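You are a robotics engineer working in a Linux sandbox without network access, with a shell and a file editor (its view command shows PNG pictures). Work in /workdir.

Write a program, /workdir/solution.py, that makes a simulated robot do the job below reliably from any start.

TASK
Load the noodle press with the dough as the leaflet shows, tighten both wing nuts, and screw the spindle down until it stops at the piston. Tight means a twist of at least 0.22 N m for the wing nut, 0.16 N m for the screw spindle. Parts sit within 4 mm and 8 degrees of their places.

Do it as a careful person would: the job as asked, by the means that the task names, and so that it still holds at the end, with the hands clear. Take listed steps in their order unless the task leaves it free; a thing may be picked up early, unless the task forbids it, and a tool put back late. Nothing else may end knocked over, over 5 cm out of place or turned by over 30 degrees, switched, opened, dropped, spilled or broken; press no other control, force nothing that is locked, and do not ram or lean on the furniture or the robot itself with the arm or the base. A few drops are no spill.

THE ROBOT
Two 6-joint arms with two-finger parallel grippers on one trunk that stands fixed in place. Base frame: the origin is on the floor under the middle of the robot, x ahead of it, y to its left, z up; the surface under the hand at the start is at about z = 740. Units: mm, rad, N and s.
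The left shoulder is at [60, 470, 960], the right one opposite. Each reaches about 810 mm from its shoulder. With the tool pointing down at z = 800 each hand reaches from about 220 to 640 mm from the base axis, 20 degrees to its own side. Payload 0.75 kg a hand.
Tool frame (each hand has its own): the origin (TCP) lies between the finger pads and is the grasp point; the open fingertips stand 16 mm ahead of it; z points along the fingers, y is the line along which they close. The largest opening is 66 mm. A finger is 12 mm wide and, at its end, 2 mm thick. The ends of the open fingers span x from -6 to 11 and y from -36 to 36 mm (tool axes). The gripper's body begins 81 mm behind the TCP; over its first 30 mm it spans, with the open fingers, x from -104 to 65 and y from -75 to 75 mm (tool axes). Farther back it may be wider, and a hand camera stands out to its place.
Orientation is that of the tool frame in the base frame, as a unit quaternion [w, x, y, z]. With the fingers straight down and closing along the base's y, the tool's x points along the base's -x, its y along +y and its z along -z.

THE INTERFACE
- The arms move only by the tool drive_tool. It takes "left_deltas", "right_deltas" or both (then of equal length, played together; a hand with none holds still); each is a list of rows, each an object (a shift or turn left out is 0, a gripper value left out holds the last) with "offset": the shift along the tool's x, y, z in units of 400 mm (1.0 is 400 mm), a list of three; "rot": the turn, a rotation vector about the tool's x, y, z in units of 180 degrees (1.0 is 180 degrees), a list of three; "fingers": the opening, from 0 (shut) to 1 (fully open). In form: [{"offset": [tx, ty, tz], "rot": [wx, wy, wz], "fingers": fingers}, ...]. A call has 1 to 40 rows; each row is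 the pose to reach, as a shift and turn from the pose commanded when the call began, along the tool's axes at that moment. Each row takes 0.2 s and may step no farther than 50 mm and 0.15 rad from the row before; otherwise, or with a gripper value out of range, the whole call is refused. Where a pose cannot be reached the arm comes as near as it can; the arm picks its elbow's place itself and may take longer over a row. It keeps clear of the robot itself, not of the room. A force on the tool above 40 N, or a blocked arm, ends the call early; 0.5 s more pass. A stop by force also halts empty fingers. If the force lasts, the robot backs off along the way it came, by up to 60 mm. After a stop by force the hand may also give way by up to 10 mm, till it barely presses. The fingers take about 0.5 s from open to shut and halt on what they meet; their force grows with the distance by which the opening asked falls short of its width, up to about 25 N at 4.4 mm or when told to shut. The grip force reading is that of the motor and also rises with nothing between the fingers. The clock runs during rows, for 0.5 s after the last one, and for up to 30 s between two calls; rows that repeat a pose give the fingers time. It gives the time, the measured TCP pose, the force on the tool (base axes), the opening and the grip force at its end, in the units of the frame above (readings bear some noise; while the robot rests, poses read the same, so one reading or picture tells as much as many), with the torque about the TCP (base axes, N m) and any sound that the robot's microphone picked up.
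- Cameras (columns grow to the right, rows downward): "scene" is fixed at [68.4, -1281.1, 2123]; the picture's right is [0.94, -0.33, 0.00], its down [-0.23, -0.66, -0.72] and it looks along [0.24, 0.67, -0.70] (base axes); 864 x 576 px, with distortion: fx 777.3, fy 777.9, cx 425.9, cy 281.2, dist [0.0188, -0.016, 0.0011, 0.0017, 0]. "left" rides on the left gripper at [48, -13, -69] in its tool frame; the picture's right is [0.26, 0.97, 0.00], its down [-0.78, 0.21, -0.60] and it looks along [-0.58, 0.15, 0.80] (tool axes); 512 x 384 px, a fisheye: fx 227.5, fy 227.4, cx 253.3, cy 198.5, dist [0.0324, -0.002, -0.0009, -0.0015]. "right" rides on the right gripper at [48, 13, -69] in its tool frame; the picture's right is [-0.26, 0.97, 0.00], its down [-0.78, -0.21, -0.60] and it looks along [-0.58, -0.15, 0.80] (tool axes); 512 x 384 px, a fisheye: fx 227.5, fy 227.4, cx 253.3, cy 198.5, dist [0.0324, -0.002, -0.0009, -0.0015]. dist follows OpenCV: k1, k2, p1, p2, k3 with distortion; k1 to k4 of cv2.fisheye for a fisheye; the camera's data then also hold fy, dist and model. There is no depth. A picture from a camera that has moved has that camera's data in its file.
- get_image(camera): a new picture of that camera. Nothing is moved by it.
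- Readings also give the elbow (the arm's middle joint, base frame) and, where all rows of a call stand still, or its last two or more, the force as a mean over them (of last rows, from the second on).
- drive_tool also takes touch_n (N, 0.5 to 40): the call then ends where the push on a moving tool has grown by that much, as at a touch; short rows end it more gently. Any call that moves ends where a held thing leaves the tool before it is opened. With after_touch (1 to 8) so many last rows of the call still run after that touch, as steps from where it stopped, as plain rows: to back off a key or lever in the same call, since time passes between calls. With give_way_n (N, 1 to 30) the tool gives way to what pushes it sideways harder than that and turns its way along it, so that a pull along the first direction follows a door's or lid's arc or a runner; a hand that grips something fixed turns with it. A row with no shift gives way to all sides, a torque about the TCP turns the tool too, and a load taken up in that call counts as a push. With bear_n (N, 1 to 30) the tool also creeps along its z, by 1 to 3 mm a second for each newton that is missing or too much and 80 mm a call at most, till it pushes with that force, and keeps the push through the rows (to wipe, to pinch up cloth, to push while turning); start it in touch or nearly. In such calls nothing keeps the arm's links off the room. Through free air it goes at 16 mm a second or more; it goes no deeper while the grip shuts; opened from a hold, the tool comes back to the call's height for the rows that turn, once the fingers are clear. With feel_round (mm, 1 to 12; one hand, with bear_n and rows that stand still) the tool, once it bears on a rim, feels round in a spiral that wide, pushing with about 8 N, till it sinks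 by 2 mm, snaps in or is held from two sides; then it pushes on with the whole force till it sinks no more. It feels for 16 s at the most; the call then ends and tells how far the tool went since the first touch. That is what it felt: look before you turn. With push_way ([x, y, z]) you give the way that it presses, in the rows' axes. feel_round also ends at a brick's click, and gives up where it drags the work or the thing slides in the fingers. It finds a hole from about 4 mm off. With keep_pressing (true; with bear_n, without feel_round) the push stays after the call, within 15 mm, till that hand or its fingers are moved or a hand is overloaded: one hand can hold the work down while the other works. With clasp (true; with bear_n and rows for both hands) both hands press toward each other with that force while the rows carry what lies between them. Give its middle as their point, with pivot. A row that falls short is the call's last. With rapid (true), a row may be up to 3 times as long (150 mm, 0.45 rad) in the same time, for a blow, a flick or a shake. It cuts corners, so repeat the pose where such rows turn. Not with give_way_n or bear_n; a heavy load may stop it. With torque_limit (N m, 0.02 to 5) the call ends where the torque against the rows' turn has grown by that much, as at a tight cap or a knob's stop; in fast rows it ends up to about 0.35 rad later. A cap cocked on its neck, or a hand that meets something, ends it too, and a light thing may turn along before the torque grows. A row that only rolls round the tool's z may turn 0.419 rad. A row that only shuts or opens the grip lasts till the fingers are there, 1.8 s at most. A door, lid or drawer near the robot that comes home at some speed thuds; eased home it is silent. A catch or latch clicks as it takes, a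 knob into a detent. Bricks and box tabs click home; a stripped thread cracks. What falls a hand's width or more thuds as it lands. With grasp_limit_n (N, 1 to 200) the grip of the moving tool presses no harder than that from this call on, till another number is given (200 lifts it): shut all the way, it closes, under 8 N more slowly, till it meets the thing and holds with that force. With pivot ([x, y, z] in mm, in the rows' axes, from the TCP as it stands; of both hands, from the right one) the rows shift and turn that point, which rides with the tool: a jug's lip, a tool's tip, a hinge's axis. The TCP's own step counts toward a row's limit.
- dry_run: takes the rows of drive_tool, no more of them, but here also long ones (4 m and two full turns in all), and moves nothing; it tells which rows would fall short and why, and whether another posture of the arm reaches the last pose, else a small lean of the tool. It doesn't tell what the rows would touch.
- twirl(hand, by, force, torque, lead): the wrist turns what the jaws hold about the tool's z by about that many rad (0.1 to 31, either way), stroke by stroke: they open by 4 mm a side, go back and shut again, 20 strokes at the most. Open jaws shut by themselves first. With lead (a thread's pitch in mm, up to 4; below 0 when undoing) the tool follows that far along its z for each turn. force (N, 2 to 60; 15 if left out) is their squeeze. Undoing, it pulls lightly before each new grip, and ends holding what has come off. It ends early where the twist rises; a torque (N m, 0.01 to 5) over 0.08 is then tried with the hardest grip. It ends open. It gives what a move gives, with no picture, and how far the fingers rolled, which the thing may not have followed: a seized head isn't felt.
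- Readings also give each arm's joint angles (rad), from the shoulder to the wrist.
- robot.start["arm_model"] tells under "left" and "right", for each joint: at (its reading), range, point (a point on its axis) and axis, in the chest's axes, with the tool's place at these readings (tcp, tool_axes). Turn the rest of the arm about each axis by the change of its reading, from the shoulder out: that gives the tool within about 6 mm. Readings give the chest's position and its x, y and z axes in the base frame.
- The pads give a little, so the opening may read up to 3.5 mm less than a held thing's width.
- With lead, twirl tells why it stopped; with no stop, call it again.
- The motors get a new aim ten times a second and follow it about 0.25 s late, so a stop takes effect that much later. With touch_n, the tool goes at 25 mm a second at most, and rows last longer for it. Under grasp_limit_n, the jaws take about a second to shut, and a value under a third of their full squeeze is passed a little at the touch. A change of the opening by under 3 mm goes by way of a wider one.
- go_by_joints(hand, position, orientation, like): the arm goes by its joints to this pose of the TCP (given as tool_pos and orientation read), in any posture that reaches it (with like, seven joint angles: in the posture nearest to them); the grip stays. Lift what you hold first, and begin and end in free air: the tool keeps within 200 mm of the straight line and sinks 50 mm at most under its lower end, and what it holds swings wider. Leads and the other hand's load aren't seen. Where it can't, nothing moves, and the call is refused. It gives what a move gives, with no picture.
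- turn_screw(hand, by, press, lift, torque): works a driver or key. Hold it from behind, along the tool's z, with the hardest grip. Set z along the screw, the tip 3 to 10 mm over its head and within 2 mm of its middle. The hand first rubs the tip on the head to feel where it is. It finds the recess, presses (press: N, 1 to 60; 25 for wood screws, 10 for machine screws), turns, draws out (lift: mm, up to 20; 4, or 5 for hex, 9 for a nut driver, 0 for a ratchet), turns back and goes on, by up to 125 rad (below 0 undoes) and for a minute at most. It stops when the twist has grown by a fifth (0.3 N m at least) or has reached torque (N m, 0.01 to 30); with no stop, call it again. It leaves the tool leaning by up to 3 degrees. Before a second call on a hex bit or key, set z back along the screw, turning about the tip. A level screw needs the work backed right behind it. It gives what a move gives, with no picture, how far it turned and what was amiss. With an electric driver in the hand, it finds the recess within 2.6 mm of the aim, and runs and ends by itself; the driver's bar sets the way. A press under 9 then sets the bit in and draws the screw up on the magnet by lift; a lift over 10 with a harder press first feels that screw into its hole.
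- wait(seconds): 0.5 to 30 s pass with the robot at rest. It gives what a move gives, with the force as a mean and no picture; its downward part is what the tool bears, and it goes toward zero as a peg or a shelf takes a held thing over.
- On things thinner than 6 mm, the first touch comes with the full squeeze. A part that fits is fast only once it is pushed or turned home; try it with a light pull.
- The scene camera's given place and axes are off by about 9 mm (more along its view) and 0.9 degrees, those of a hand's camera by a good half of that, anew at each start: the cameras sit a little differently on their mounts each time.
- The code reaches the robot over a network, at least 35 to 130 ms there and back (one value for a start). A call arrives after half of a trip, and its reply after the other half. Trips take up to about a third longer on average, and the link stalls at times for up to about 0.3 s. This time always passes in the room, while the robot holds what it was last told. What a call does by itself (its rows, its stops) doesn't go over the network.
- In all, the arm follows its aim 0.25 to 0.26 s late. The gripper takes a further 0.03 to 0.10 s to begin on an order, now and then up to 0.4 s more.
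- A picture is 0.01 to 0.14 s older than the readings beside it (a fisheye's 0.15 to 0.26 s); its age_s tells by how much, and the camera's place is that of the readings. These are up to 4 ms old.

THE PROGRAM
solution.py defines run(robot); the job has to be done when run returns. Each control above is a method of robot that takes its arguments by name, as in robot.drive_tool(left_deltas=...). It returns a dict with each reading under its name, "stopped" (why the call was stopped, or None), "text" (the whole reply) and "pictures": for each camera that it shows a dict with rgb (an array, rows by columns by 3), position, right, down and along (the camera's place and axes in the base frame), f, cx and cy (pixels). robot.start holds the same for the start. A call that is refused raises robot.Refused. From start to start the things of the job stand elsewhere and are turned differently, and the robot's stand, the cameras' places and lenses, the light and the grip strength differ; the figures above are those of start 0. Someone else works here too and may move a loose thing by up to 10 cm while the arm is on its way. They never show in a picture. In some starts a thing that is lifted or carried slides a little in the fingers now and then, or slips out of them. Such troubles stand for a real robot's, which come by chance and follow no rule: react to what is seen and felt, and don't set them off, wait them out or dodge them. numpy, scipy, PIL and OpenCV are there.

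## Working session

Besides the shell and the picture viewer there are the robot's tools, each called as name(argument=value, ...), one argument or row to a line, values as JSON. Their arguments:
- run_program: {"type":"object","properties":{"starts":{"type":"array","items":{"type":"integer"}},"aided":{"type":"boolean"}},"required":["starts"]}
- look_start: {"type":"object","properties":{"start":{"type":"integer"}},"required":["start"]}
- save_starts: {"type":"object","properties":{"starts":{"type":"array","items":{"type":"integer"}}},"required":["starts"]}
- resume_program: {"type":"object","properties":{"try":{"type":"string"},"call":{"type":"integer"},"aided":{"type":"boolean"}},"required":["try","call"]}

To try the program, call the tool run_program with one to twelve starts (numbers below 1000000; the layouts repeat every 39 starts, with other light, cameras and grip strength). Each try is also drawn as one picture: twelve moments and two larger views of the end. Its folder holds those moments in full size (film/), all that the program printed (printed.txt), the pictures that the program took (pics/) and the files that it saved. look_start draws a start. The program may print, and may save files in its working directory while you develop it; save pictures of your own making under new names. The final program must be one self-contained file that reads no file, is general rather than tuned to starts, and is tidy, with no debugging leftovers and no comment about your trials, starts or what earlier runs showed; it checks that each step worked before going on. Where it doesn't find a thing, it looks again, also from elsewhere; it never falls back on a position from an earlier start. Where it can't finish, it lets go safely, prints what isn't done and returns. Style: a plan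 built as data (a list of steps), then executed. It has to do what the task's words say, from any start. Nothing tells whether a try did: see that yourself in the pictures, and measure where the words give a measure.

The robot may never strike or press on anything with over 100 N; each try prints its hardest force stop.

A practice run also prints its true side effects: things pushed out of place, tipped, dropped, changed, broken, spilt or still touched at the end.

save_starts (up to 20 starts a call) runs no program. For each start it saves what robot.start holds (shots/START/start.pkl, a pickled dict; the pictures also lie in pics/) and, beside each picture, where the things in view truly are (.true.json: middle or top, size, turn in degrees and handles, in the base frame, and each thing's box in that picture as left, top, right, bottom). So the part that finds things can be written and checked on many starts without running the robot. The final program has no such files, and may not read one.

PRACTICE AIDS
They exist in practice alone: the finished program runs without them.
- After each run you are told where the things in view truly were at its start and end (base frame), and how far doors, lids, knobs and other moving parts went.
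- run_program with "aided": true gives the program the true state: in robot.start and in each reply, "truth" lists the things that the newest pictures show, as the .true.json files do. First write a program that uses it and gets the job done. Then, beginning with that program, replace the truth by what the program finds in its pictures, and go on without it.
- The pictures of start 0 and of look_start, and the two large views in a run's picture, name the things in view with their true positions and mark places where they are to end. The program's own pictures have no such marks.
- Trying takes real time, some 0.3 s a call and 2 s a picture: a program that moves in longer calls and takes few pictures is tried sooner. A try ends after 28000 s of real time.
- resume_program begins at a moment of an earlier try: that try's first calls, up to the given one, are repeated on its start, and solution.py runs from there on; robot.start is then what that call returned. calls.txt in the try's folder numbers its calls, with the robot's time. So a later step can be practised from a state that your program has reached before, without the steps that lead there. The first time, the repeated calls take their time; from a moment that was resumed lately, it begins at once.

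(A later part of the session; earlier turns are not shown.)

```bash
cd /workdir && cat world.py arm.py
```

```text
from geo import *
from kin import *
from est import *
from parts import *
from find import *
from arm import *


# ---------------------------------------------------------------- what is known to be where

SURE, SURE_OF_DOUGH = 0.4, 0.28
HOLD_DOUBTS = ((0.4, 0.25, 0.4, 0.003, 0.004, 0.004), (0.5, 0.25, 3, 0.008, 0.03, 0.04), (2.5, 0.4, 3, 0.03, 0.06, 0.05))
DISC_DOUBTS = ((0.4, 0.25, 0.4, 0.003, 0.004, 0.004), (0.3, 0.25, 2, 0.06, 0.06, 0.004), (1.2, 0.4, 3, 0.08, 0.1, 0.004))


class World:
    """The things found so far: those on the table, those that ride on the stand, and the one in a hand."""

    def __init__(self, estimate):
        self.estimate, self.slots, self.riders, self.last_seen, self.edge = estimate, {}, {}, {}, GRID_X[0]
        self.hand = self.held = self.grip = self.hold = self.first_hold = None

    def at(self, name):
        if name in self.riders:
            return self.at('stand') @ self.riders[name]
        if name not in self.slots:
            raise Misplaced('the %s is missing' % name)
        return self.estimate.pose(self.slots[name])

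    def things(self):
        return {name: self.at(name) for name in (*self.slots, *(self.riders if 'stand' in self.slots else ()))}

    def forget(self, name):
        self.slots.pop(name, None)
        self.riders.pop(name, None)

    def lose(self, name):
        """Note that a thing is missing; till it is found, the hands still keep clear of where it was."""
        self.last_seen.update(self.things())
        self.forget(name)
        raise Misplaced('the %s is not where it was' % name)

    def obstacles(self):
        return {name: pose for name, pose in {**self.last_seen, **self.things()}.items() if name != self.held}

    def expect_at(self, name, pose, shift, spin):
        """Take a thing to rest within about shift and spin of this pose, whatever was seen of it before."""
        turns = (0.04, 0.04, spin) if tilt_of(pose) > 1 else (0.002, 0.002, 0.001 if name in ROUND else spin)
        self.slots[name] = self.estimate.add(pose, np.array([shift, shift, 0.3, *turns]), self.slots.get(name))

    def scene(self, view, *skip):
        """The fingers and the known things, in a view's camera frame."""
        back, mount = inverse(self.estimate.camera(view)), inverse(self.estimate.mount(view.hand))
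        scene = [(SHAPES[kind_of(name)], back @ pose) for name, pose in self.things().items() if name not in skip]
        if self.hand == view.hand and self.held not in skip:
            scene.append((SHAPES[kind_of(self.held)], mount @ self.hold))
        return scene + [(fingers_shape(view.width), mount)]

    def model(self, view, name):
        """The solids by which a thing is known, and the rest of the scene; the bar under both nuts counts with the stand."""
        if name == 'stand' and {'bar', 'nut 1', 'nut 2'} <= self.riders.keys():
            return SHAPES[name] + [Placed(solid, self.riders['bar']) for solid in SHAPES['bar']], self.scene(view, name, 'bar')
        return SHAPES[kind_of(name)], self.scene(view, name)

    def sight(self, view, name, least=SURE):
        """Look for a thing on the table near where it is expected, take in what is seen, and give how well it fits."""
        (pose, spread), (solids, others) = self.estimate.expect(view, self.slots[name]), self.model(view, name)
        seen, share, information = hunt(view.picture, solids, pose, spread, others)
        if share > least:
            self.estimate.note(view, self.slots[name], seen, information)
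        return share

    def find_on(self, view, name, carrier, pose, pivot, doubts):
        """A thing's pose on its carrier, or None, and whether it has moved: a wider doubt has to fit clearly better.

        The carrier's pose is in the camera's frame; the doubts are along the thing's own axes, and about the pivot.
        """
        guess, scene = carrier @ pose, self.scene(view, name)
        spread = block_diag(guess[:3, :3], guess[:3, :3])
        spread[:3, 3:] = np.cross(guess[:3, :3].T, guess[:3, 3] - carry(carrier, pivot)).T
        best, least, moved = None, SURE_OF_DOUGH if name == 'dough' else SURE, False
        for count, doubt in enumerate(doubts):
            seen, share, _ = hunt(view.picture, IN_SHADE[kind_of(name)], guess, spread * doubt, scene)
            if share > least:
                best, moved = inverse(carrier) @ seen, count > 0
            least = max(least + 0.03 * (best is not None), share + 0.065 + 0.03 * count)
            if least > 0.87:
                break
        return best, moved

    def take_hold(self, hand, name, grip, hold):
        self.forget(name)
        self.hand, self.held, self.grip, self.hold, self.first_hold = hand, name, grip, hold, hold

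    def sight_held(self, view):
        tool, doubts = inverse(self.estimate.mount(view.hand)), np.array(DISC_DOUBTS if self.held == 'disc' else HOLD_DOUBTS)
        doubts = doubts[:, [1, 0, 2, 4, 3, 5]] if self.grip.crosswise else doubts
        hold, moved = self.find_on(view, self.held, tool, self.first_hold, (4, 0, 8), doubts)
        if hold is not None:
            self.hold, self.first_hold = hold, hold if moved else self.first_hold
        return hold is not None

    def sight_rider(self, view, name, spin):
        doubts = [(0.25, 0.25, 0.5, 0.004, 0.004, spin), (0.7, 0.7, 1.5, 0.025, 0.025, 2 * spin), (2, 2, 4, 0.06, 0.06, 4 * spin)]
        stand, pose = inverse(self.estimate.camera(view)) @ self.at('stand'), self.riders[name]
        pose, _ = self.find_on(view, name, stand, pose, pose[:3, 3], doubts)
        if pose is not None:
            self.riders[name] = pose
        return pose is not None

    def shown(self, view, name):
        """How many points of a thing's outline a view should show."""
        solids, others = self.model(view, name)
        return len(Edges(view.picture, solids, inverse(self.estimate.camera(view)) @ self.at(name), others).points)

    def best_views(self, views, name):
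        """The views in the order of how much of a thing's outline they should show, and how large."""
        return sorted(views, key=lambda view: -self.shown(view, name) / np.linalg.norm(
            gap(self.estimate.camera(view), self.at(name))[:3]))

    def sights(self, views, *skip):
        sights = []
        for view in views:
            camera, clear = self.estimate.camera(view), unhidden(view.picture, self.scene(view, *skip))
            sights.append((view.picture, camera, clear, likeness(view.picture, camera, clear)))
        return sights

    def free_cells(self, kind):
        """The cells of the grid where a thing of this kind may be: on the table, near enough, and not in another."""
        near = np.min([np.linalg.norm(GRID - shoulder(hand) * [1, 1, 0], axis=-1) for hand in SIDE], axis=0)
        free = (GRID[..., 0] > self.edge + 8) & (np.abs(GRID[..., 1]) < 660) & (near < (950 if kind == 'leaflet' else 790))
        for name, pose in self.things().items():
            if name in ('barrel', 'dough', 'piston'):
                free &= np.linalg.norm(GRID[..., :2] - pose[:2, 3], axis=-1) > 36
        return free

    def find(self, name, views, checks=None):
        """Search the table for a thing in some views and prove it in the checks; gives whether it was found."""
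        kind, checks, lost = kind_of(name), checks or views, name in self.last_seen
        self.forget(name)
        sights, free = self.sights(views, *['block'] * (kind in ('disc', 'spindle'))), self.free_cells(kind)
        guesses = [guess for rest, period in RESTS[kind] + FALLEN.get(kind, []) * lost
                   for guess in likely_poses(sights, kind, rest, period, free, 4)]
        guesses += [(self.last_seen[name], 0.3)] if lost and name == 'stand' else []
        best, found, shift = SURE + 0.15, None, 10 if kind == 'leaflet' else 3
        for pose, score in sorted(guesses, key=lambda guess: -guess[1])[:8 if lost else 5]:
            self.expect_at(name, pose, shift, 0.08)
            share = np.mean([self.sight(view, name, 1) for view in self.best_views(checks, name)[:3]])
            if share + 0.5 * score > best and share > SURE * lost:
                best, found = share + 0.5 * score, pose
            if share > 0.7:
                break
        if found is None:
            self.forget(name)
            return False
        self.expect_at(name, found, shift, 0.08)
        for view in self.best_views(checks, name)[:3]:
            self.sight(view, name)
        return True
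from geo import *
from kin import *
from est import *


# ---------------------------------------------------------------- driving the arms

OPEN, JOINT_END = 66.0, 2.93


class Trouble(Exception):
    """A step has gone wrong in a way that another try may mend."""


class Slipped(Trouble):
    """The held thing has left the fingers."""


class Misplaced(Trouble):
    """A thing is not where it should be."""


def lifted(pose, height):
    return nudge(pose, shift_of(Z * height))


def between(start, end, count):
    step = gap(end, start)
    return [nudge(start, step * (k + 1) / count) for k in range(count)]


def rows_needed(start, end, shift=45.0, spin=0.14):
    step = gap(end, start)
    return math.ceil(max(np.linalg.norm(step[:3]) / shift, np.linalg.norm(step[3:]) / spin, 1e-6))


class Arm:
    """One arm's last order, and how its soft joints sag under its weight and stick, in mrad."""

    SAG = np.array([0, 10.0, 11.1, 31.7, 14.0, -13.0])
    FRICTION, FRICTION_BY_LOAD = np.array([4.6, 2.9, 3.4, 0.7, 1.0, 5.2]), np.array([0, 4.8, 3.7, 12.3, 6.6, 28.0])

    def __init__(self, hand, reply):
        self.hand, self.trim, self.adrift = hand, np.zeros(6), True
        self.command = read_pose(reply, hand)
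        self.aim, self.way = joints_for(hand, self.command), np.zeros(6)

    def order(self, joints):
        """The pose to command so that the joints, coming from the last aim, end at these readings."""
        joints = np.clip(self.aim + wrap(joints - self.aim), -JOINT_END, JOINT_END)
        self.way, self.aim = np.clip(self.way + (joints - self.aim) / 0.003, -1, 1), joints
        tool, points, axes = chain(self.hand, joints)
        load = np.sum(np.cross(Z, carry(tool, (-15, 0, -105)) - points) * axes, axis=1) / 300
        load[1] += 0.8 * np.cross(Z, points[2] - points[1]) @ axes[1] / 300
        lag = (self.FRICTION + self.FRICTION_BY_LOAD * np.abs(load)) * self.way - self.SAG * load
        return chain(self.hand, joints + self.trim + lag / 1000)[0]

    def halt(self, before, after):
        """Guess the command that a stop leaves: the arm stays as far from it as it was before the call."""
        self.aim, self.adrift = joints_for(self.hand, after), True
        self.command = chain(self.hand, self.aim + joints_for(self.hand, self.command) - joints_for(self.hand, before))[0]


class Body:
    """The robot, moved and read in true poses."""

    def __init__(self, robot, estimate):
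        self.robot, self.estimate, self.reply = robot, estimate, robot.start
        self.arms = {hand: Arm(hand, robot.start) for hand in SIDE}
        self.first_views = {hand: self.view_of(hand, robot.start) for hand in SIDE}

    def tool(self, hand):
        return self.estimate.tool(hand, read_joints(self.reply, hand), read_pose(self.reply, hand))

    def aimed(self, hand):
        return chain(hand, self.arms[hand].aim + self.estimate.offsets(hand))[0]

    def width(self, hand):
        return self.reply[hand + '_grip_width']

    def force(self, hand):
        return np.linalg.norm(self.reply[hand + '_force'])

    def view_of(self, hand, reply):
        picture = Picture(reply['pictures'][hand])
        return View(hand, picture, read_joints(self.reply, hand), read_pose(self.reply, hand), self.width(hand))

    def look(self, hand):
        return self.view_of(hand, self.robot.get_image(camera=hand))

    def imagine(self, hand, pose):
        """A view as it would be from a true pose, but for the picture's colours."""
        joints = joints_for(hand, pose) - self.estimate.offsets(hand)
        return View(hand, self.first_views[hand].picture, joints, chain(hand, joints)[0], self.width(hand))

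    def anchor(self, hand):
        """Give the arm an absolute order for where it stands, since rows only ever tell it changes."""
        arm = self.arms[hand]
        command = arm.order(joints_for(hand, read_pose(self.reply, hand)))
        self.reply = self.robot.go_by_joints(
            hand=hand, position=command[:3, 3].tolist(), like=self.reply[hand + '_joint angles'],
            orientation=np.roll(Rotation.from_matrix(command[:3, :3]).as_quat(), 1).tolist())
        arm.command, arm.adrift = command, False

    def drive(self, commands, opening=None, **options):
        """Send each hand's list of commanded poses as rows; gives whether a limit on the torque ended them."""
        for first in range(0, max(map(len, commands.values())), 40):
            for hand, poses in commands.items():
                steps = [inverse(self.arms[hand].command) @ pose for pose in poses[first:first + 40]]
                options[hand + '_deltas'] = [
                    {'offset': np.round(step[:3, 3] / 400, 9).tolist(), 'rot': np.round(turn_of(step) / math.pi, 9).tolist(),
                     **({} if opening is None else {'fingers': min(opening / OPEN, 1.0)})} for step in steps]
            before, self.reply = self.reply, self.robot.drive_tool(**options)
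            stopped = self.reply['stopped']
            for hand, poses in commands.items():
                arm, last = self.arms[hand], poses[first:first + 40][-1]
                if hand + ' hand out of reach' in self.reply['text']:
                    arm.adrift = True
                    if np.linalg.norm(gap(read_pose(self.reply, hand), last)[:3]) > 30:
                        stopped = stopped or 'the %s hand falls short' % hand
                if stopped:
                    arm.halt(read_pose(before, hand), read_pose(self.reply, hand))
                else:
                    arm.command = last
            if stopped and 'torque grew' in stopped:
                return True
            if stopped:
                raise (Slipped if 'left the tool' in stopped else Trouble)(stopped)
        return False

    def follow(self, paths, opening=None, **options):
        """Take each hand through its list of true poses, a row for each."""
        commands = {hand: [self.arms[hand].command] for hand in paths}
        for poses in zip(*paths.values()):
            orders = {hand: self.arms[hand].order(joints_for(hand, pose) - self.estimate.offsets(hand))
                      for hand, pose in zip(paths, poses)}
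            count = max(rows_needed(commands[hand][-1], order) for hand, order in orders.items())
            for hand, order in orders.items():
                commands[hand] += between(commands[hand][-1], order, count)
        self.drive({hand: poses[1:] for hand, poses in commands.items()}, opening, **options)

    def line(self, hand, end, pace=15.0, opening=None):
        start = self.aimed(hand)
        self.follow({hand: between(start, end, rows_needed(start, end, pace, 0.1)) + [end]}, opening)

    def alight(self, hand, end, hop=10.0):
        """Come down to a pose from a little above, which takes up the joints' play alike each time; gives the miss."""
        start, top = self.aimed(hand), lifted(end, hop)
        down = between(top, end, max(4, math.ceil(hop / 4)))
        self.follow({hand: between(start, top, rows_needed(start, top, 12.0, 0.1)) + [top] + down + [end]})
        return gap(self.tool(hand), end)

    def learn(self, hand, share=0.5):
        """Allow for a share of what the arm, at rest in free air, falls short of its aim."""
        arm = self.arms[hand]
        short = np.clip(arm.aim - joints_for(hand, read_pose(self.reply, hand)), -0.015, 0.015)
        arm.trim = np.clip(arm.trim + share * short, -0.014, 0.014)

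    def settle(self, hand, end, across, upward, hop=10.0):
        """Alight until the miss is within these bounds, or nearly enough after some tries, or the hand rests on something."""
        for count in range(6):
            miss, slack = self.alight(hand, end, hop if count == 0 else 10.0), 1 + 0.15 * count
            if (math.hypot(*miss[:2]) < across * slack and abs(miss[2]) < upward * slack) or self.reply[hand + '_force'][2] > 11:
                break
            self.learn(hand)
        return miss

    def grip(self, hands, opening, force=200):
        self.drive({hand: [self.arms[hand].command] * 2 for hand in hands}, opening, grasp_limit_n=force)

    def roll(self, hand, angle, pace=0.4, **options):
        """Turn the last joint alone, clockwise as seen along the fingers."""
        arm, count = self.arms[hand], int(abs(angle) / pace) + 1
        arm.aim = arm.aim - SIDE[hand] * angle * np.eye(6)[5]
        return self.drive({hand: [arm.command @ upright(0, 0, 0, angle * (k + 1) / count) for k in range(count)]}, **options)
```

```bash
cd /workdir && cat find.py parts.py debug.py scatter.py
```

```text
from geo import *
from kin import *
from est import *
from parts import *


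# ---------------------------------------------------------------- finding things

CELL, LAYER = 4.0, 10.0
GRID_X, GRID_Y, GRID_Z = np.arange(160, 980, CELL), np.arange(-680, 680, CELL), TABLE + np.arange(5, 100, LAYER)
GRID = np.stack(np.meshgrid(GRID_X, GRID_Y, [0.0], indexing='ij'), axis=-1)[:, :, 0]


def find_mount(views, told):
    """Where a hand's camera truly sits in the tool's frame, from the fingers at several openings; and how well that fits."""
    grid, doubt = lattice((shift_of(X), 18, 25), (shift_of(Y), 18, 25), (shift_of(Z), 2.5, 3)), np.repeat([5, 0.005], 3)
    prior = np.diag(doubt ** -2)

    def refine(pose):
        for reach in (8, 6, 4, 3, 2, 2):
            fits = [fit(view.picture, fingers_shape(view.width), pose, np.diag(doubt), (), (reach,), told) for view in views]
            pull = sum((information + prior) @ gap(seen, told) for seen, _, information in fits)
            pose = nudge(told, np.linalg.solve(prior + sum(information for _, _, information in fits), pull))
        return inverse(pose), np.mean([fit(view.picture, fingers_shape(view.width), pose, np.diag(doubt / 100), (), (2,))[1]
                                       for view in views])

    guesses = []
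    for view in views:
        found = [search(view.picture, fingers_shape(view.width), nudge(told, shift_of(Z * depth)), grid)
                 for depth in np.linspace(-28, 28, 9)]
        guesses += [pose for pose, _ in sorted(found, key=lambda entry: -entry[1])[:3]]
    return max(map(refine, guesses), key=lambda entry: entry[1])


def unhidden(picture, scene):
    """Which pixels show neither a thing of the scene nor the lens's rim."""
    pixels = np.stack(np.meshgrid(np.arange(1.5, picture.width, 4), np.arange(1.5, picture.height, 4)), axis=-1)
    depth, _ = cast(scene, np.zeros(3), picture.rays(pixels.reshape(-1, 2)))
    clear = np.isinf(depth).reshape(pixels.shape[:2]) & picture.inside(pixels, 0)
    return cv2.resize(cv2.erode(clear.astype(np.uint8), np.ones((3, 3))), (picture.width, picture.height),
                      interpolation=cv2.INTER_NEAREST) > 0


def shown_at(picture, camera, clear, height):
    """The cells of the grid that a picture shows at that height, and the rows and columns of their pixels."""
    cells = np.nonzero(np.linalg.norm(GRID[..., :2] - camera[:2, 3], axis=-1) < 480)
    pixels = picture.pixels(carry(inverse(camera), GRID[cells] + Z * height))
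    cols, rows = np.rint(np.clip(pixels, 0, [picture.width - 1, picture.height - 1])).astype(int).T
    shown = picture.inside(pixels) & clear[rows, cols]
    return (cells[0][shown], cells[1][shown]), (rows[shown], cols[shown])


def likeness(picture, camera, clear):
    """For each stuff, how much each pixel looks like it rather than like the table."""
    cells, pixels = shown_at(picture, camera, clear, TABLE)
    shade = np.log(picture.colour + 8)
    middle = shade[pixels][(np.abs(GRID[cells][:, :2] - [480, 0]) < [170, 480]).all(axis=1)]
    ratio = shade - np.median(middle if len(middle) > 50 else shade[clear], axis=0)
    plain = (clear & (np.abs(ratio @ GREY) < 0.4) & (np.abs(ratio @ YELLOW) < 0.12)).astype(np.float32)
    ratio -= cv2.blur(ratio * plain[..., None], (71, 71)) / (cv2.blur(plain, (71, 71))[..., None] + 0.03)
    speck = np.abs((shade - np.log(cv2.medianBlur(picture.rgb, 25) + 8.0)) @ GREY)
    dark, white, yellow, red, speck = (np.clip(value, 0, 1) for value in (
        ratio @ GREY / -0.45, ratio @ GREY / 0.3, (ratio @ YELLOW - 0.1) / 0.35,
        (ratio[..., 0] - ratio[..., 1] - 0.25) / 0.15, speck / 0.25))
    steel = speck * (1 - yellow)
    return {IRON: dark * (1 - yellow), POST: steel, STEEL: steel, SHINE: np.maximum(steel, white * (1 - yellow)),
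            BRASS: np.maximum(yellow * (1 - red), 0.5 * white), DOUGH: white * (1 - yellow), WOOD: red}


def likely_poses(sights, kind, rest, period, allowed, most):
    """The likeliest poses of a thing that rests so and looks the same when turned by period.

    sights holds (picture, camera, unhidden pixels, likeness); each level slice of the thing is matched
    against what all pictures together show at that height.
    """
    slices = {}
    for solid in MARKS[kind]:
        points = carry(rest, skin([solid], 3.0))
        for height in GRID_Z:
            cut = points[np.abs(points[:, 2] - height) <= LAYER / 2]
            if len(cut) > 5:
                slices.setdefault((height, solid.stuff), []).append(cut)
    reach = max(np.linalg.norm(cut[:, :2], axis=1).max() for cuts in slices.values() for cut in cuts)
    half, yaws = int(reach / CELL) + 8, np.arange(0, period + 1e-6, min(15 / reach, 0.5))
    scores = np.zeros((len(yaws),) + GRID.shape[:2], np.float32)
    for (height, stuff), cuts in slices.items():
        total, count = np.zeros(GRID.shape[:2], np.float32), np.full(GRID.shape[:2], 0.5, np.float32)
        for picture, camera, clear, like in sights:
            cells, pixels = shown_at(picture, camera, clear, height)
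            total[cells] += like[stuff][pixels]
            count[cells] += 1
        for score, yaw in zip(scores, yaws):
            shape = np.zeros((2 * half + 1, 2 * half + 1), np.float32)
            for cut in cuts:
                corners = np.rint(cut @ about_z(yaw).T / CELL)[:, [1, 0]].astype(np.int32) + half
                cv2.fillConvexPoly(shape, cv2.convexHull(np.ascontiguousarray(corners)), 1)
            margin = cv2.dilate(shape, np.ones((9, 9))) - cv2.dilate(shape, np.ones((3, 3)))
            score += cv2.filter2D(total / count, -1, shape / shape.sum() - margin / margin.sum()) / len(slices)
    best, found, apart = np.where(allowed, scores.max(axis=0), -1), [], max(5, half // 5)
    for _ in range(most):
        i, j = np.unravel_index(best.argmax(), best.shape)
        found.append((upright(GRID_X[i], GRID_Y[j], 0, yaws[scores[:, i, j].argmax()]) @ rest, best[i, j]))
        best[max(i - apart, 0):i + apart + 1, max(j - apart, 0):j + apart + 1] = -1
    return found


def table_edge(sights, behind):
    """The x of the table's front edge: the last strong, long, straight edge that lies before the given x."""
    steps = []
    for picture, camera, clear, _ in sights:
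        cells, pixels = shown_at(picture, camera, clear, TABLE)
        laid = np.full(GRID.shape, np.nan)
        laid[cells] = np.log(picture.colour[pixels] + 8)
        steps.append(np.minimum(np.linalg.norm(laid[2:] - laid[:-2], axis=-1), 0.25)[:, np.abs(GRID_Y) < 450])
    steps = np.hstack(steps)
    profile = np.nansum(steps, axis=1) / (np.isfinite(steps).sum(axis=1) + 20)
    profile = (profile - np.roll(profile, -4))[GRID_X[1:-1] < behind]
    return GRID_X[1:-1][np.flatnonzero(profile >= 0.75 * profile.max())[-1]]
from geo import *
from kin import *


# ---------------------------------------------------------------- shapes, each with its origin under its middle

STUD_SPACING, LEDGE, RING_TOP, SHOULDER, STUD_TOP = 58.0, 83.0, 97.1, 181.0, 208.0


def stand_shape():
    solids = [Tube(IRON, (0, 0, LEDGE), (0, 0, RING_TOP), 39.56, 27.77, rims=(1,), count=(60, 3)),
              Tube(IRON, (0, 0, 77.7), (0, 0, LEDGE), 39.56, 21.5, count=(60, 2))]
    for k in (-1, 1):
        y = k * STUD_SPACING
        solids += [Tube(POST, (0, y, 94.6), (0, y, SHOULDER), 6.95, rims=(1,), count=(16, 16)),
                   Tube(STEEL, (0, y, SHOULDER), (0, y, STUD_TOP), 3.6, rims=(1,), count=(12, 8)),
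                   box(IRON, (-10.5, k * 36, 82.2), (10.5, k * 67.3, 94.6), (4, 6, 2))]
    for k in range(3):
        out = turn(Z * k * 2 * math.pi / 3) @ X
        knee = out * 59.9 + Z * 74.7
        solids += [Ball(IRON, out * 96.7 + Z * 6.8, 14.5), Ball(IRON, knee, 7.1, 0),
                   Tube(IRON, out * 36 + Z * 84.3, knee, 7.1, rims=(), count=(8, 5)),
                   Tube(IRON, knee, out * 96.7 + Z * 13.9, 7.1, rims=(), count=(8, 18))]
    return solids


def bar_shape():
    solids = [Tube(BRASS, (0, 0, 0), (0, 0, 20), 12.35, 7.1, rims=(1,), count=(32, 2))]
    for k in (-1, 1):
        solids += [Tube(BRASS, (k * STUD_SPACING, 0, 0), (k * STUD_SPACING, 0, 14), 12.86, 4.84, count=(32, 2)),
                   box(BRASS, (k * 7.2, -12.86, 0), (k * 52, 12.86, 14), (14, 0, 0))]
    return solids


def nut_shape(top):
    solids = [Tube(top, (0, 0, 11.7), (0, 0, 11.9), 7.85, 4.35, rims=(1,), count=(28, 0)),
              Tube(STEEL, (0, 0, 1), (0, 0, 11.7), 7.85, 4.35, rims=(), count=(8, 0)),
              Tube(STEEL, (0, 0, 0), (0, 0, 1), 9.9, 4.35, rims=(0,), count=(28, 0))]
    outline = ((8, 0), (20.15, 16.4), (16.15, 23.7), (12.25, 23.7), (11.35, 22), (7.6, 13.2))
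    lines = [(face + k, face + k + 1, count) for face in (0, 6) for k, count in enumerate((4, 2, 0, 0, 5))]
    for k in (-1, 1):
        solids += [Hull(STEEL, [(k * x, y, z) for y in (-1.8, 1.8) for x, z in outline], lines),
                   box(top, (k * 12.25, -1.8, 23.7), (k * 16.15, 1.8, 24), (2, 2, 0))]
    return solids


def spindle_shape():
    return [Tube(STEEL, (0, 0, 0), (0, 0, 68), 6.0, rims=(0,), count=(16, 16)),
            Tube(STEEL, (0, 0, 68), (0, 0, 89.6), 9.2, rims=(1,), count=(30, 5)),
            *(Tube(WOOD, (k * 9, 0, 81), (k * 50, 0, 81), 6.4, rims=(1,), count=(16, 20)) for k in (-1, 1))]


def fingers_shape(width):
    solids = []
    for k in (-1, 1):
        corners = [(-0.9, -0.14, 15.3), (9.05, -0.14, 15.3), (-0.9, 1.36, 15.3), (9.05, 1.36, 15.3),
                   (-23.1, 6, -45), (21.55, 6, -45), (-23.1, 22, -45), (21.55, 27.4, -45)]
        inner = width / 2
        solids += [Hull(FINGER, [(x, k * (inner + y), z) for x, y, z in corners], [(0, 1, 8), (0, 4, 30), (3, 7, 30), (1, 3, 1)]),
                   Tube(FINGER, (17.6, k * (inner + 7.1), -50.3), (17.6, k * (inner + 25.4), -50.3), 10.25, count=(40, 10)),
                   box(FINGER, (-22, k * (inner + 8), -85), (22, k * (inner + 24), -52))]
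    return solids


SHAPES = {
    'stand': stand_shape(),
    'disc': [Tube(BRASS, (0, 0, 0), (0, 0, 4), 26.5, count=(60, 2))],
    'barrel': [Tube(BRASS, (0, 0, 0), (0, 0, 69.8), 26.8, 24.95, count=(60, 16))],
    'dough': [Tube(DOUGH, (0, 0, 0), (0, 0, 41), 22.1, count=(50, 12))],
    'piston': [Tube(BRASS, (0, 0, 0), (0, 0, 7), 24.1, count=(60, 2)),
               Tube(BRASS, (0, 0, 7), (0, 0, 42.9), 8.9, rims=(1,), count=(24, 10))],
    'bar': bar_shape(),
    'nut': nut_shape(SHINE),
    'spindle': spindle_shape(),
    'block': [box(WOOD, (-60.3, -35.3, 0), (60.3, 35.3, 22), (20, 12, 3))],
    'saucer': [Tube(SHINE, (0, 0, 0), (0, 0, 10), 51.5, rims=(1,), count=(60, 0))],
    'leaflet': [Hull(DOUGH, [(x, y, z) for y in (-210, 210) for x, z in ((-96.5, 0), (75, 265), (-94, 0))],
                     [(0, 3, 60), (0, 1, 30), (3, 4, 30)])],
}
IN_SHADE = {**SHAPES, 'nut': nut_shape(STEEL)}
MARKS = {**SHAPES, 'nut': nut_shape(SHINE)[:2] + nut_shape(SHINE)[3:],
         'leaflet': [box(SHINE, (-96.5, -210, 0), (-60, 210, 4)),
                     *(box(DOUGH, (-96.5, k * 180, 0), (-70, k * 210, 4)) for k in (-1, 1))]}


def kind_of(name):
    return name.split()[0]


def skin(solids, pitch=5.0):
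    """Points all over the surface of some solids."""
    points = []
    for solid in solids:
        if isinstance(solid, Tube):
            u, v = across(solid.axis)
            angles = np.linspace(0, 2 * math.pi, max(8, int(2 * math.pi * solid.radius / pitch)), endpoint=False)[:, None]
            ring = solid.radius * (np.cos(angles) * u + np.sin(angles) * v)
            points += [ring + centre for centre in np.linspace(solid.a, solid.b, int(solid.length / pitch) + 2)]
        elif isinstance(solid, Ball):
            points.append(solid.centre + solid.radius * unit(lattice(*[(shift_of(way), 1, 4) for way in (X, Y, Z)])[:, :3]))
        else:
            points += [np.linspace(a, b, int(np.linalg.norm(a - b) / pitch) + 2)
                       for a, b in itertools.combinations(solid.corners, 2)]
    points = np.vstack(points)
    return points[np.unique(np.round(points / (0.4 * pitch)), axis=0, return_index=True)[1]]


SKINS = {kind: skin(solids) for kind, solids in SHAPES.items()}
STANDING = frame(Z * TABLE)
RESTS = {
    'stand': [(upright(0, 0, TABLE, k * 2 * math.pi / 3 - 1), 2 * math.pi / 3) for k in range(3)],
    'leaflet': [(upright(0, 0, TABLE, -0.6), 1.2)],
    'block': [(STANDING, math.pi)],
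    'saucer': [(STANDING, 0)],
    'disc': [(frame(Z * (TABLE + 40)), 0)],
    'barrel': [(STANDING, 0)],
    'dough': [(STANDING, 0)],
    'piston': [(STANDING, 0)],
    'bar': [(STANDING, math.pi)],
    'nut': [(STANDING, math.pi)],
    'spindle': [(STANDING, math.pi)],
}
ROUND = ('disc', 'barrel', 'dough', 'piston', 'saucer')


def toppled(kind, tilt):
    """How a part lies on the table when its axis leans by that many degrees."""
    pose = frame(axes=turn(X * math.radians(tilt)))
    points = carry(pose, SKINS[kind])
    return frame(np.r_[-points[:, :2].mean(axis=0), TABLE - points[:, 2].min()]) @ pose


FALLEN = {
    'disc': [(STANDING, 0)],
    'barrel': [(toppled('barrel', 90), math.pi)],
    'dough': [(toppled('dough', 90), math.pi)],
    'piston': [(toppled('piston', 112), 2 * math.pi)],
    'nut': [(toppled('nut', 90), 2 * math.pi)],
    'spindle': [(toppled('spindle', 87), 2 * math.pi)],
}


def has_fallen(name, pose):
    return tilt_of(pose) > 1 or (name == 'disc' and pose[2, 3] < TABLE + 10)


# ---------------------------------------------------------------- practice only
import pickle, time, os, traceback, json
np.set_printoptions(precision=1, suppress=True, linewidth=220)
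DEG=np.array([1,1,1,57.3,57.3,57.3]); R=math.radians
NAMES={'noodle disc':'disc','press barrel':'barrel','rice dough roll':'dough','piston':'piston','bridge bar':'bar','wing nut':'nut','screw spindle':'spindle','parts block':'block','press stand':'stand'}
LOG=open('trace.txt','w')
def say(*a):
    print(f'#{SPY.n} t{SPY.t:.0f}',*a,file=LOG,flush=True)
def small(r):
    o={k:v for k,v in r.items() if k!='text'}
    if o.get('pictures'): o['pictures']={c:{**p,'rgb':cv2.imencode('.jpg',np.asarray(p['rgb']),[cv2.IMWRITE_JPEG_QUALITY,96,cv2.IMWRITE_JPEG_SAMPLING_FACTOR,cv2.IMWRITE_JPEG_SAMPLING_FACTOR_444])[1]} for c,p in o['pictures'].items()}
    return o
class Spy:
    def __init__(s,robot): s.r=robot; s.start=robot.start; s.Refused=robot.Refused; s.log=[('start',{},small(robot.start))]; s.n=0; s.t=0; s.truth=robot.start.get('truth'); s.pics=0
    def __getattr__(s,name):
        def call(**kw):
            r=getattr(s.r,name)(**kw); s.n+=1; s.log.append((name,kw,small(r))); s.t=r.get('time',s.t)
            if name=='get_image': s.truth=r.get('truth'); s.pics+=1
            if r.get('stopped') and 'torque grew' not in r['stopped']: say('STOPPED',r['stopped'])
            for l in r['text'].split('\n'):
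                if 'sound' in l or 'heard' in l or 'short' in l: say('TEXT',l[:200])
            return r
        return call
    def save(s): pickle.dump(s.log,open('log.pkl','wb'))
def true_of(name,near):
    c=[t for t in SPY.truth or [] if NAMES.get(t['name'])==kind_of(name)]
    if not c: return ''
    t=min(c,key=lambda t:np.linalg.norm(np.array(t['centre'][:2])-near[:2])); st=[t for t in SPY.truth if t['name']=='press stand']
    o=f"TRUE {t['centre'][:2]} z{t['foot_top_z'][0]-740} yaw{t['yaw']} tilt{t['tilt']}"
    return o
def wrap_(cls,name,after):
    f=getattr(cls,name) if cls else globals()[name]
    def g(*a,**k):
        r=f(*a,**k); after(r,*a,**k); return r
    setattr(cls,name,g) if cls else globals().__setitem__(name,g)
_sight=World.sight
def sight_(s,v,name,least=SURE):
    a=s.at(name); r=_sight(s,v,name,least)
    SHARES.clear()
    if least<1: say(f'  sight {name} p{SPY.pics} {r:.2f}',s.at(name)[:2,3],f'{yaw_of(s.at(name))*57.3:.1f} d',gap(s.at(name),a)[:2],true_of(name,a[:3,3]) if name!='stand' else '')
    return r
World.sight=sight_
wrap_(None,'hunt',lambda r,*a: SHARES.append(round(r[1],2)))
SHARES=[]
def found_(r,s,v,name,c,pose,pv,d):
    P=r[0]; w=s.estimate.camera(v)@c@(pose if P is None else P)
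    say(f'  {"held" if name==s.held else "rider"} {name} p{SPY.pics}',*SHARES,*(['NONE'] if P is None else ['MOVED'*r[1]+' d',gap(P,pose)*DEG,'' if name==s.held else P[:3,3]]),f'tilt {tilt_of(w)*57.3:.1f}',true_of(name,w[:3,3])); SHARES.clear()
wrap_(World,'find_on',found_)
wrap_(None,'find_mount',lambda r,*a: say(' mount',r[0][:3,3],round(r[1],2)))
wrap_(World,'find',lambda r,s,name,*a: say(' find',name,r))
wrap_(Body,'alight',lambda r,s,h,e,hop=10: say(f'  alight hop{hop:.0f}',r*DEG,'F',s.reply[h+'_force']))
wrap_(Body,'grip',lambda r,s,hs,o,f=200: o==0 and say('  grip',[(s.width(h),s.reply[h+'_finger_force']) for h in hs],'F',[s.reply[h+'_force'] for h in hs]))
wrap_(Body,'roll',lambda r,s,h,a,**k: a>0 and say(f'  roll {a:.2f} stop {r} T',s.reply[h+'_wrist_torque'],'F',s.reply[h+'_force'],'miss',gap(s.tool(h),s.aimed(h))[:3],'w',s.width(h)))
wrap_(None,'plan_work_spot',lambda r,*a: say(' spot',r[0] and [(c[:2,3],round(yaw_of(c)*57.3)) for c in r[0]],r[1]))
wrap_(Job,'recover',lambda r,s,t: (say('RECOVER',t),print(f'  #{SPY.n} trouble:',t)))
_pc=plan_carry
def plan_carry(things,name,least=-6.0,**k):
    p=_pc(things,name,least,**k)
    if least<0 and p.hand and np.allclose(things['stand'],JOB.world.at('stand')): z=p.grasp[:3,2]; say(f' plan {name} {p.hand} merit {p.merit:.1f} lean {math.degrees(math.atan2(z[0],-z[2])):.0f} side {z[1]*57.3:.0f} yaw {p.yaw*57.3:.0f}')
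    return p
class Pk(pickle.Pickler):
    def persistent_id(s,o):
        if o is SPY: return 'SPY'
        if o is JOB.body.reply: return 'SPY'
        return o.__name__ if isinstance(o,type) and globals().get(o.__name__) is o and o.__module__==Pk.__module__ else None
class Un(pickle.Unpickler):
    def persistent_load(s,n): return globals()[n]
def run(robot):
    global SPY,JOB
    SPY=Spy(robot); first=0; cfg=json.load(open('/workdir/cfg.json')); c0=time.process_time()
    if robot.start['time']>0:
        job,first,SPY.n,SPY.pics=Un(open(f"/workdir/runs/{cfg['resume']}.pkl",'rb')).load(); job.body.reply=robot.start; SPY.t=robot.start['time']
    else: job=Job(SPY)
    JOB=job; marks=[]
    try:
        for k,(words,*step) in list(enumerate(PLAN))[first:cfg.get('last',99)+1]:
            say('STEP',k,words); Pk(open(f'ck{k}.pkl','wb')).dump((job,k,SPY.n,SPY.pics)); marks.append(f'{k}@{SPY.n}')
            trouble=job.attempt(*step)
            if trouble: print('FAILED',words,trouble); say('FAILED',trouble); job.attempt(Job.give_up); break
        else: Pk(open(f'ck{k+1}.pkl','wb')).dump((job,k+1,SPY.n,SPY.pics))
    except Exception: print(traceback.format_exc()[-900:])
    print(' '.join(marks),f'end@{SPY.n} t{SPY.t:.0f} cpu{time.process_time()-c0:.0f} pics{SPY.pics}'); SPY.save()


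# ---------------------------------------------------------------- practice only: topple parts to learn how they lie
def topple(job,name,x,y,tilt,h):
    w,b=job.world,job.body
    job.take(name,to_seat=False); hand=w.hand
    room=job.room(); best=None
    taken=cKDTree(room.points*[1,1,0])
    for step in sorted(lattice((shift_of(X),200,11),(shift_of(Y),200,11),(spin_of(Z),2.62,6)),key=lambda s:np.linalg.norm(s[:2])):
        for sg in (1,-1):
            P=nudge(frame((x,SIDE[hand]*y,TABLE+h)),step)@frame((0,0,0),turn(Y*sg*tilt) if name not in('spindle','nut 1','nut 2','bar') else turn(X*sg*tilt))
            tool=P@inverse(w.hold)
            if P[0,3]>300 and taken.query(P[:3,3]*[1,1,0])[0]>95 and room.merit(hand,[tool],OPEN)>6: best=tool; break
        if best is not None: break
    if best is None: say('no place',name); job.set_down(); return
    job.travel(hand,best); b.grip([hand],OPEN); say('let go',name,P[:3,3])
    w.last_seen[name]=upright(*P[:2,3],TABLE); w.hand=w.held=None; job.rise(hand,60)
def close_views(job):
    job.overview((-20,0,30))
    for t in SPY_ALL.values():
        if t['name'] in ('wing nut','screw spindle','piston') and t['tilt']>20:
            place=np.array(t['centre'],float); hand=min(SIDE,key=lambda h:np.linalg.norm(place-shoulder(h)))
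            job.views_from(hand,viewpoints(job.room(),hand,place,110.0)[:3]); say('close',t['name'],t['centre'],t['tilt'],t['foot_top_z'])
SPY_ALL={}
def note_(r,s,h):
    for t in SPY.truth or []:
        k=t['name'] if t['name']!='wing nut' else None
        if k is None:
            k=next((k for k,o in SPY_ALL.items() if o['name']=='wing nut' and np.linalg.norm(np.subtract(o['centre'],t['centre']))<10),len(SPY_ALL))
        SPY_ALL[k]=t
wrap_(Body,'look',note_)
PLAN=PLAN[:2]+[('t',topple,'nut 1',400,420,R(65),45),('t',topple,'nut 2',500,420,R(55),70),('t',topple,'piston',380,300,R(80),60),('t',topple,'dough',400,420,R(62),45),
  ('t',topple,'disc',400,420,R(30),40),('t',topple,'spindle',450,480,R(35),15),('t',topple,'barrel',350,300,R(55),35),('c',lambda j:(SPY_ALL.clear(),close_views(j)))]
```

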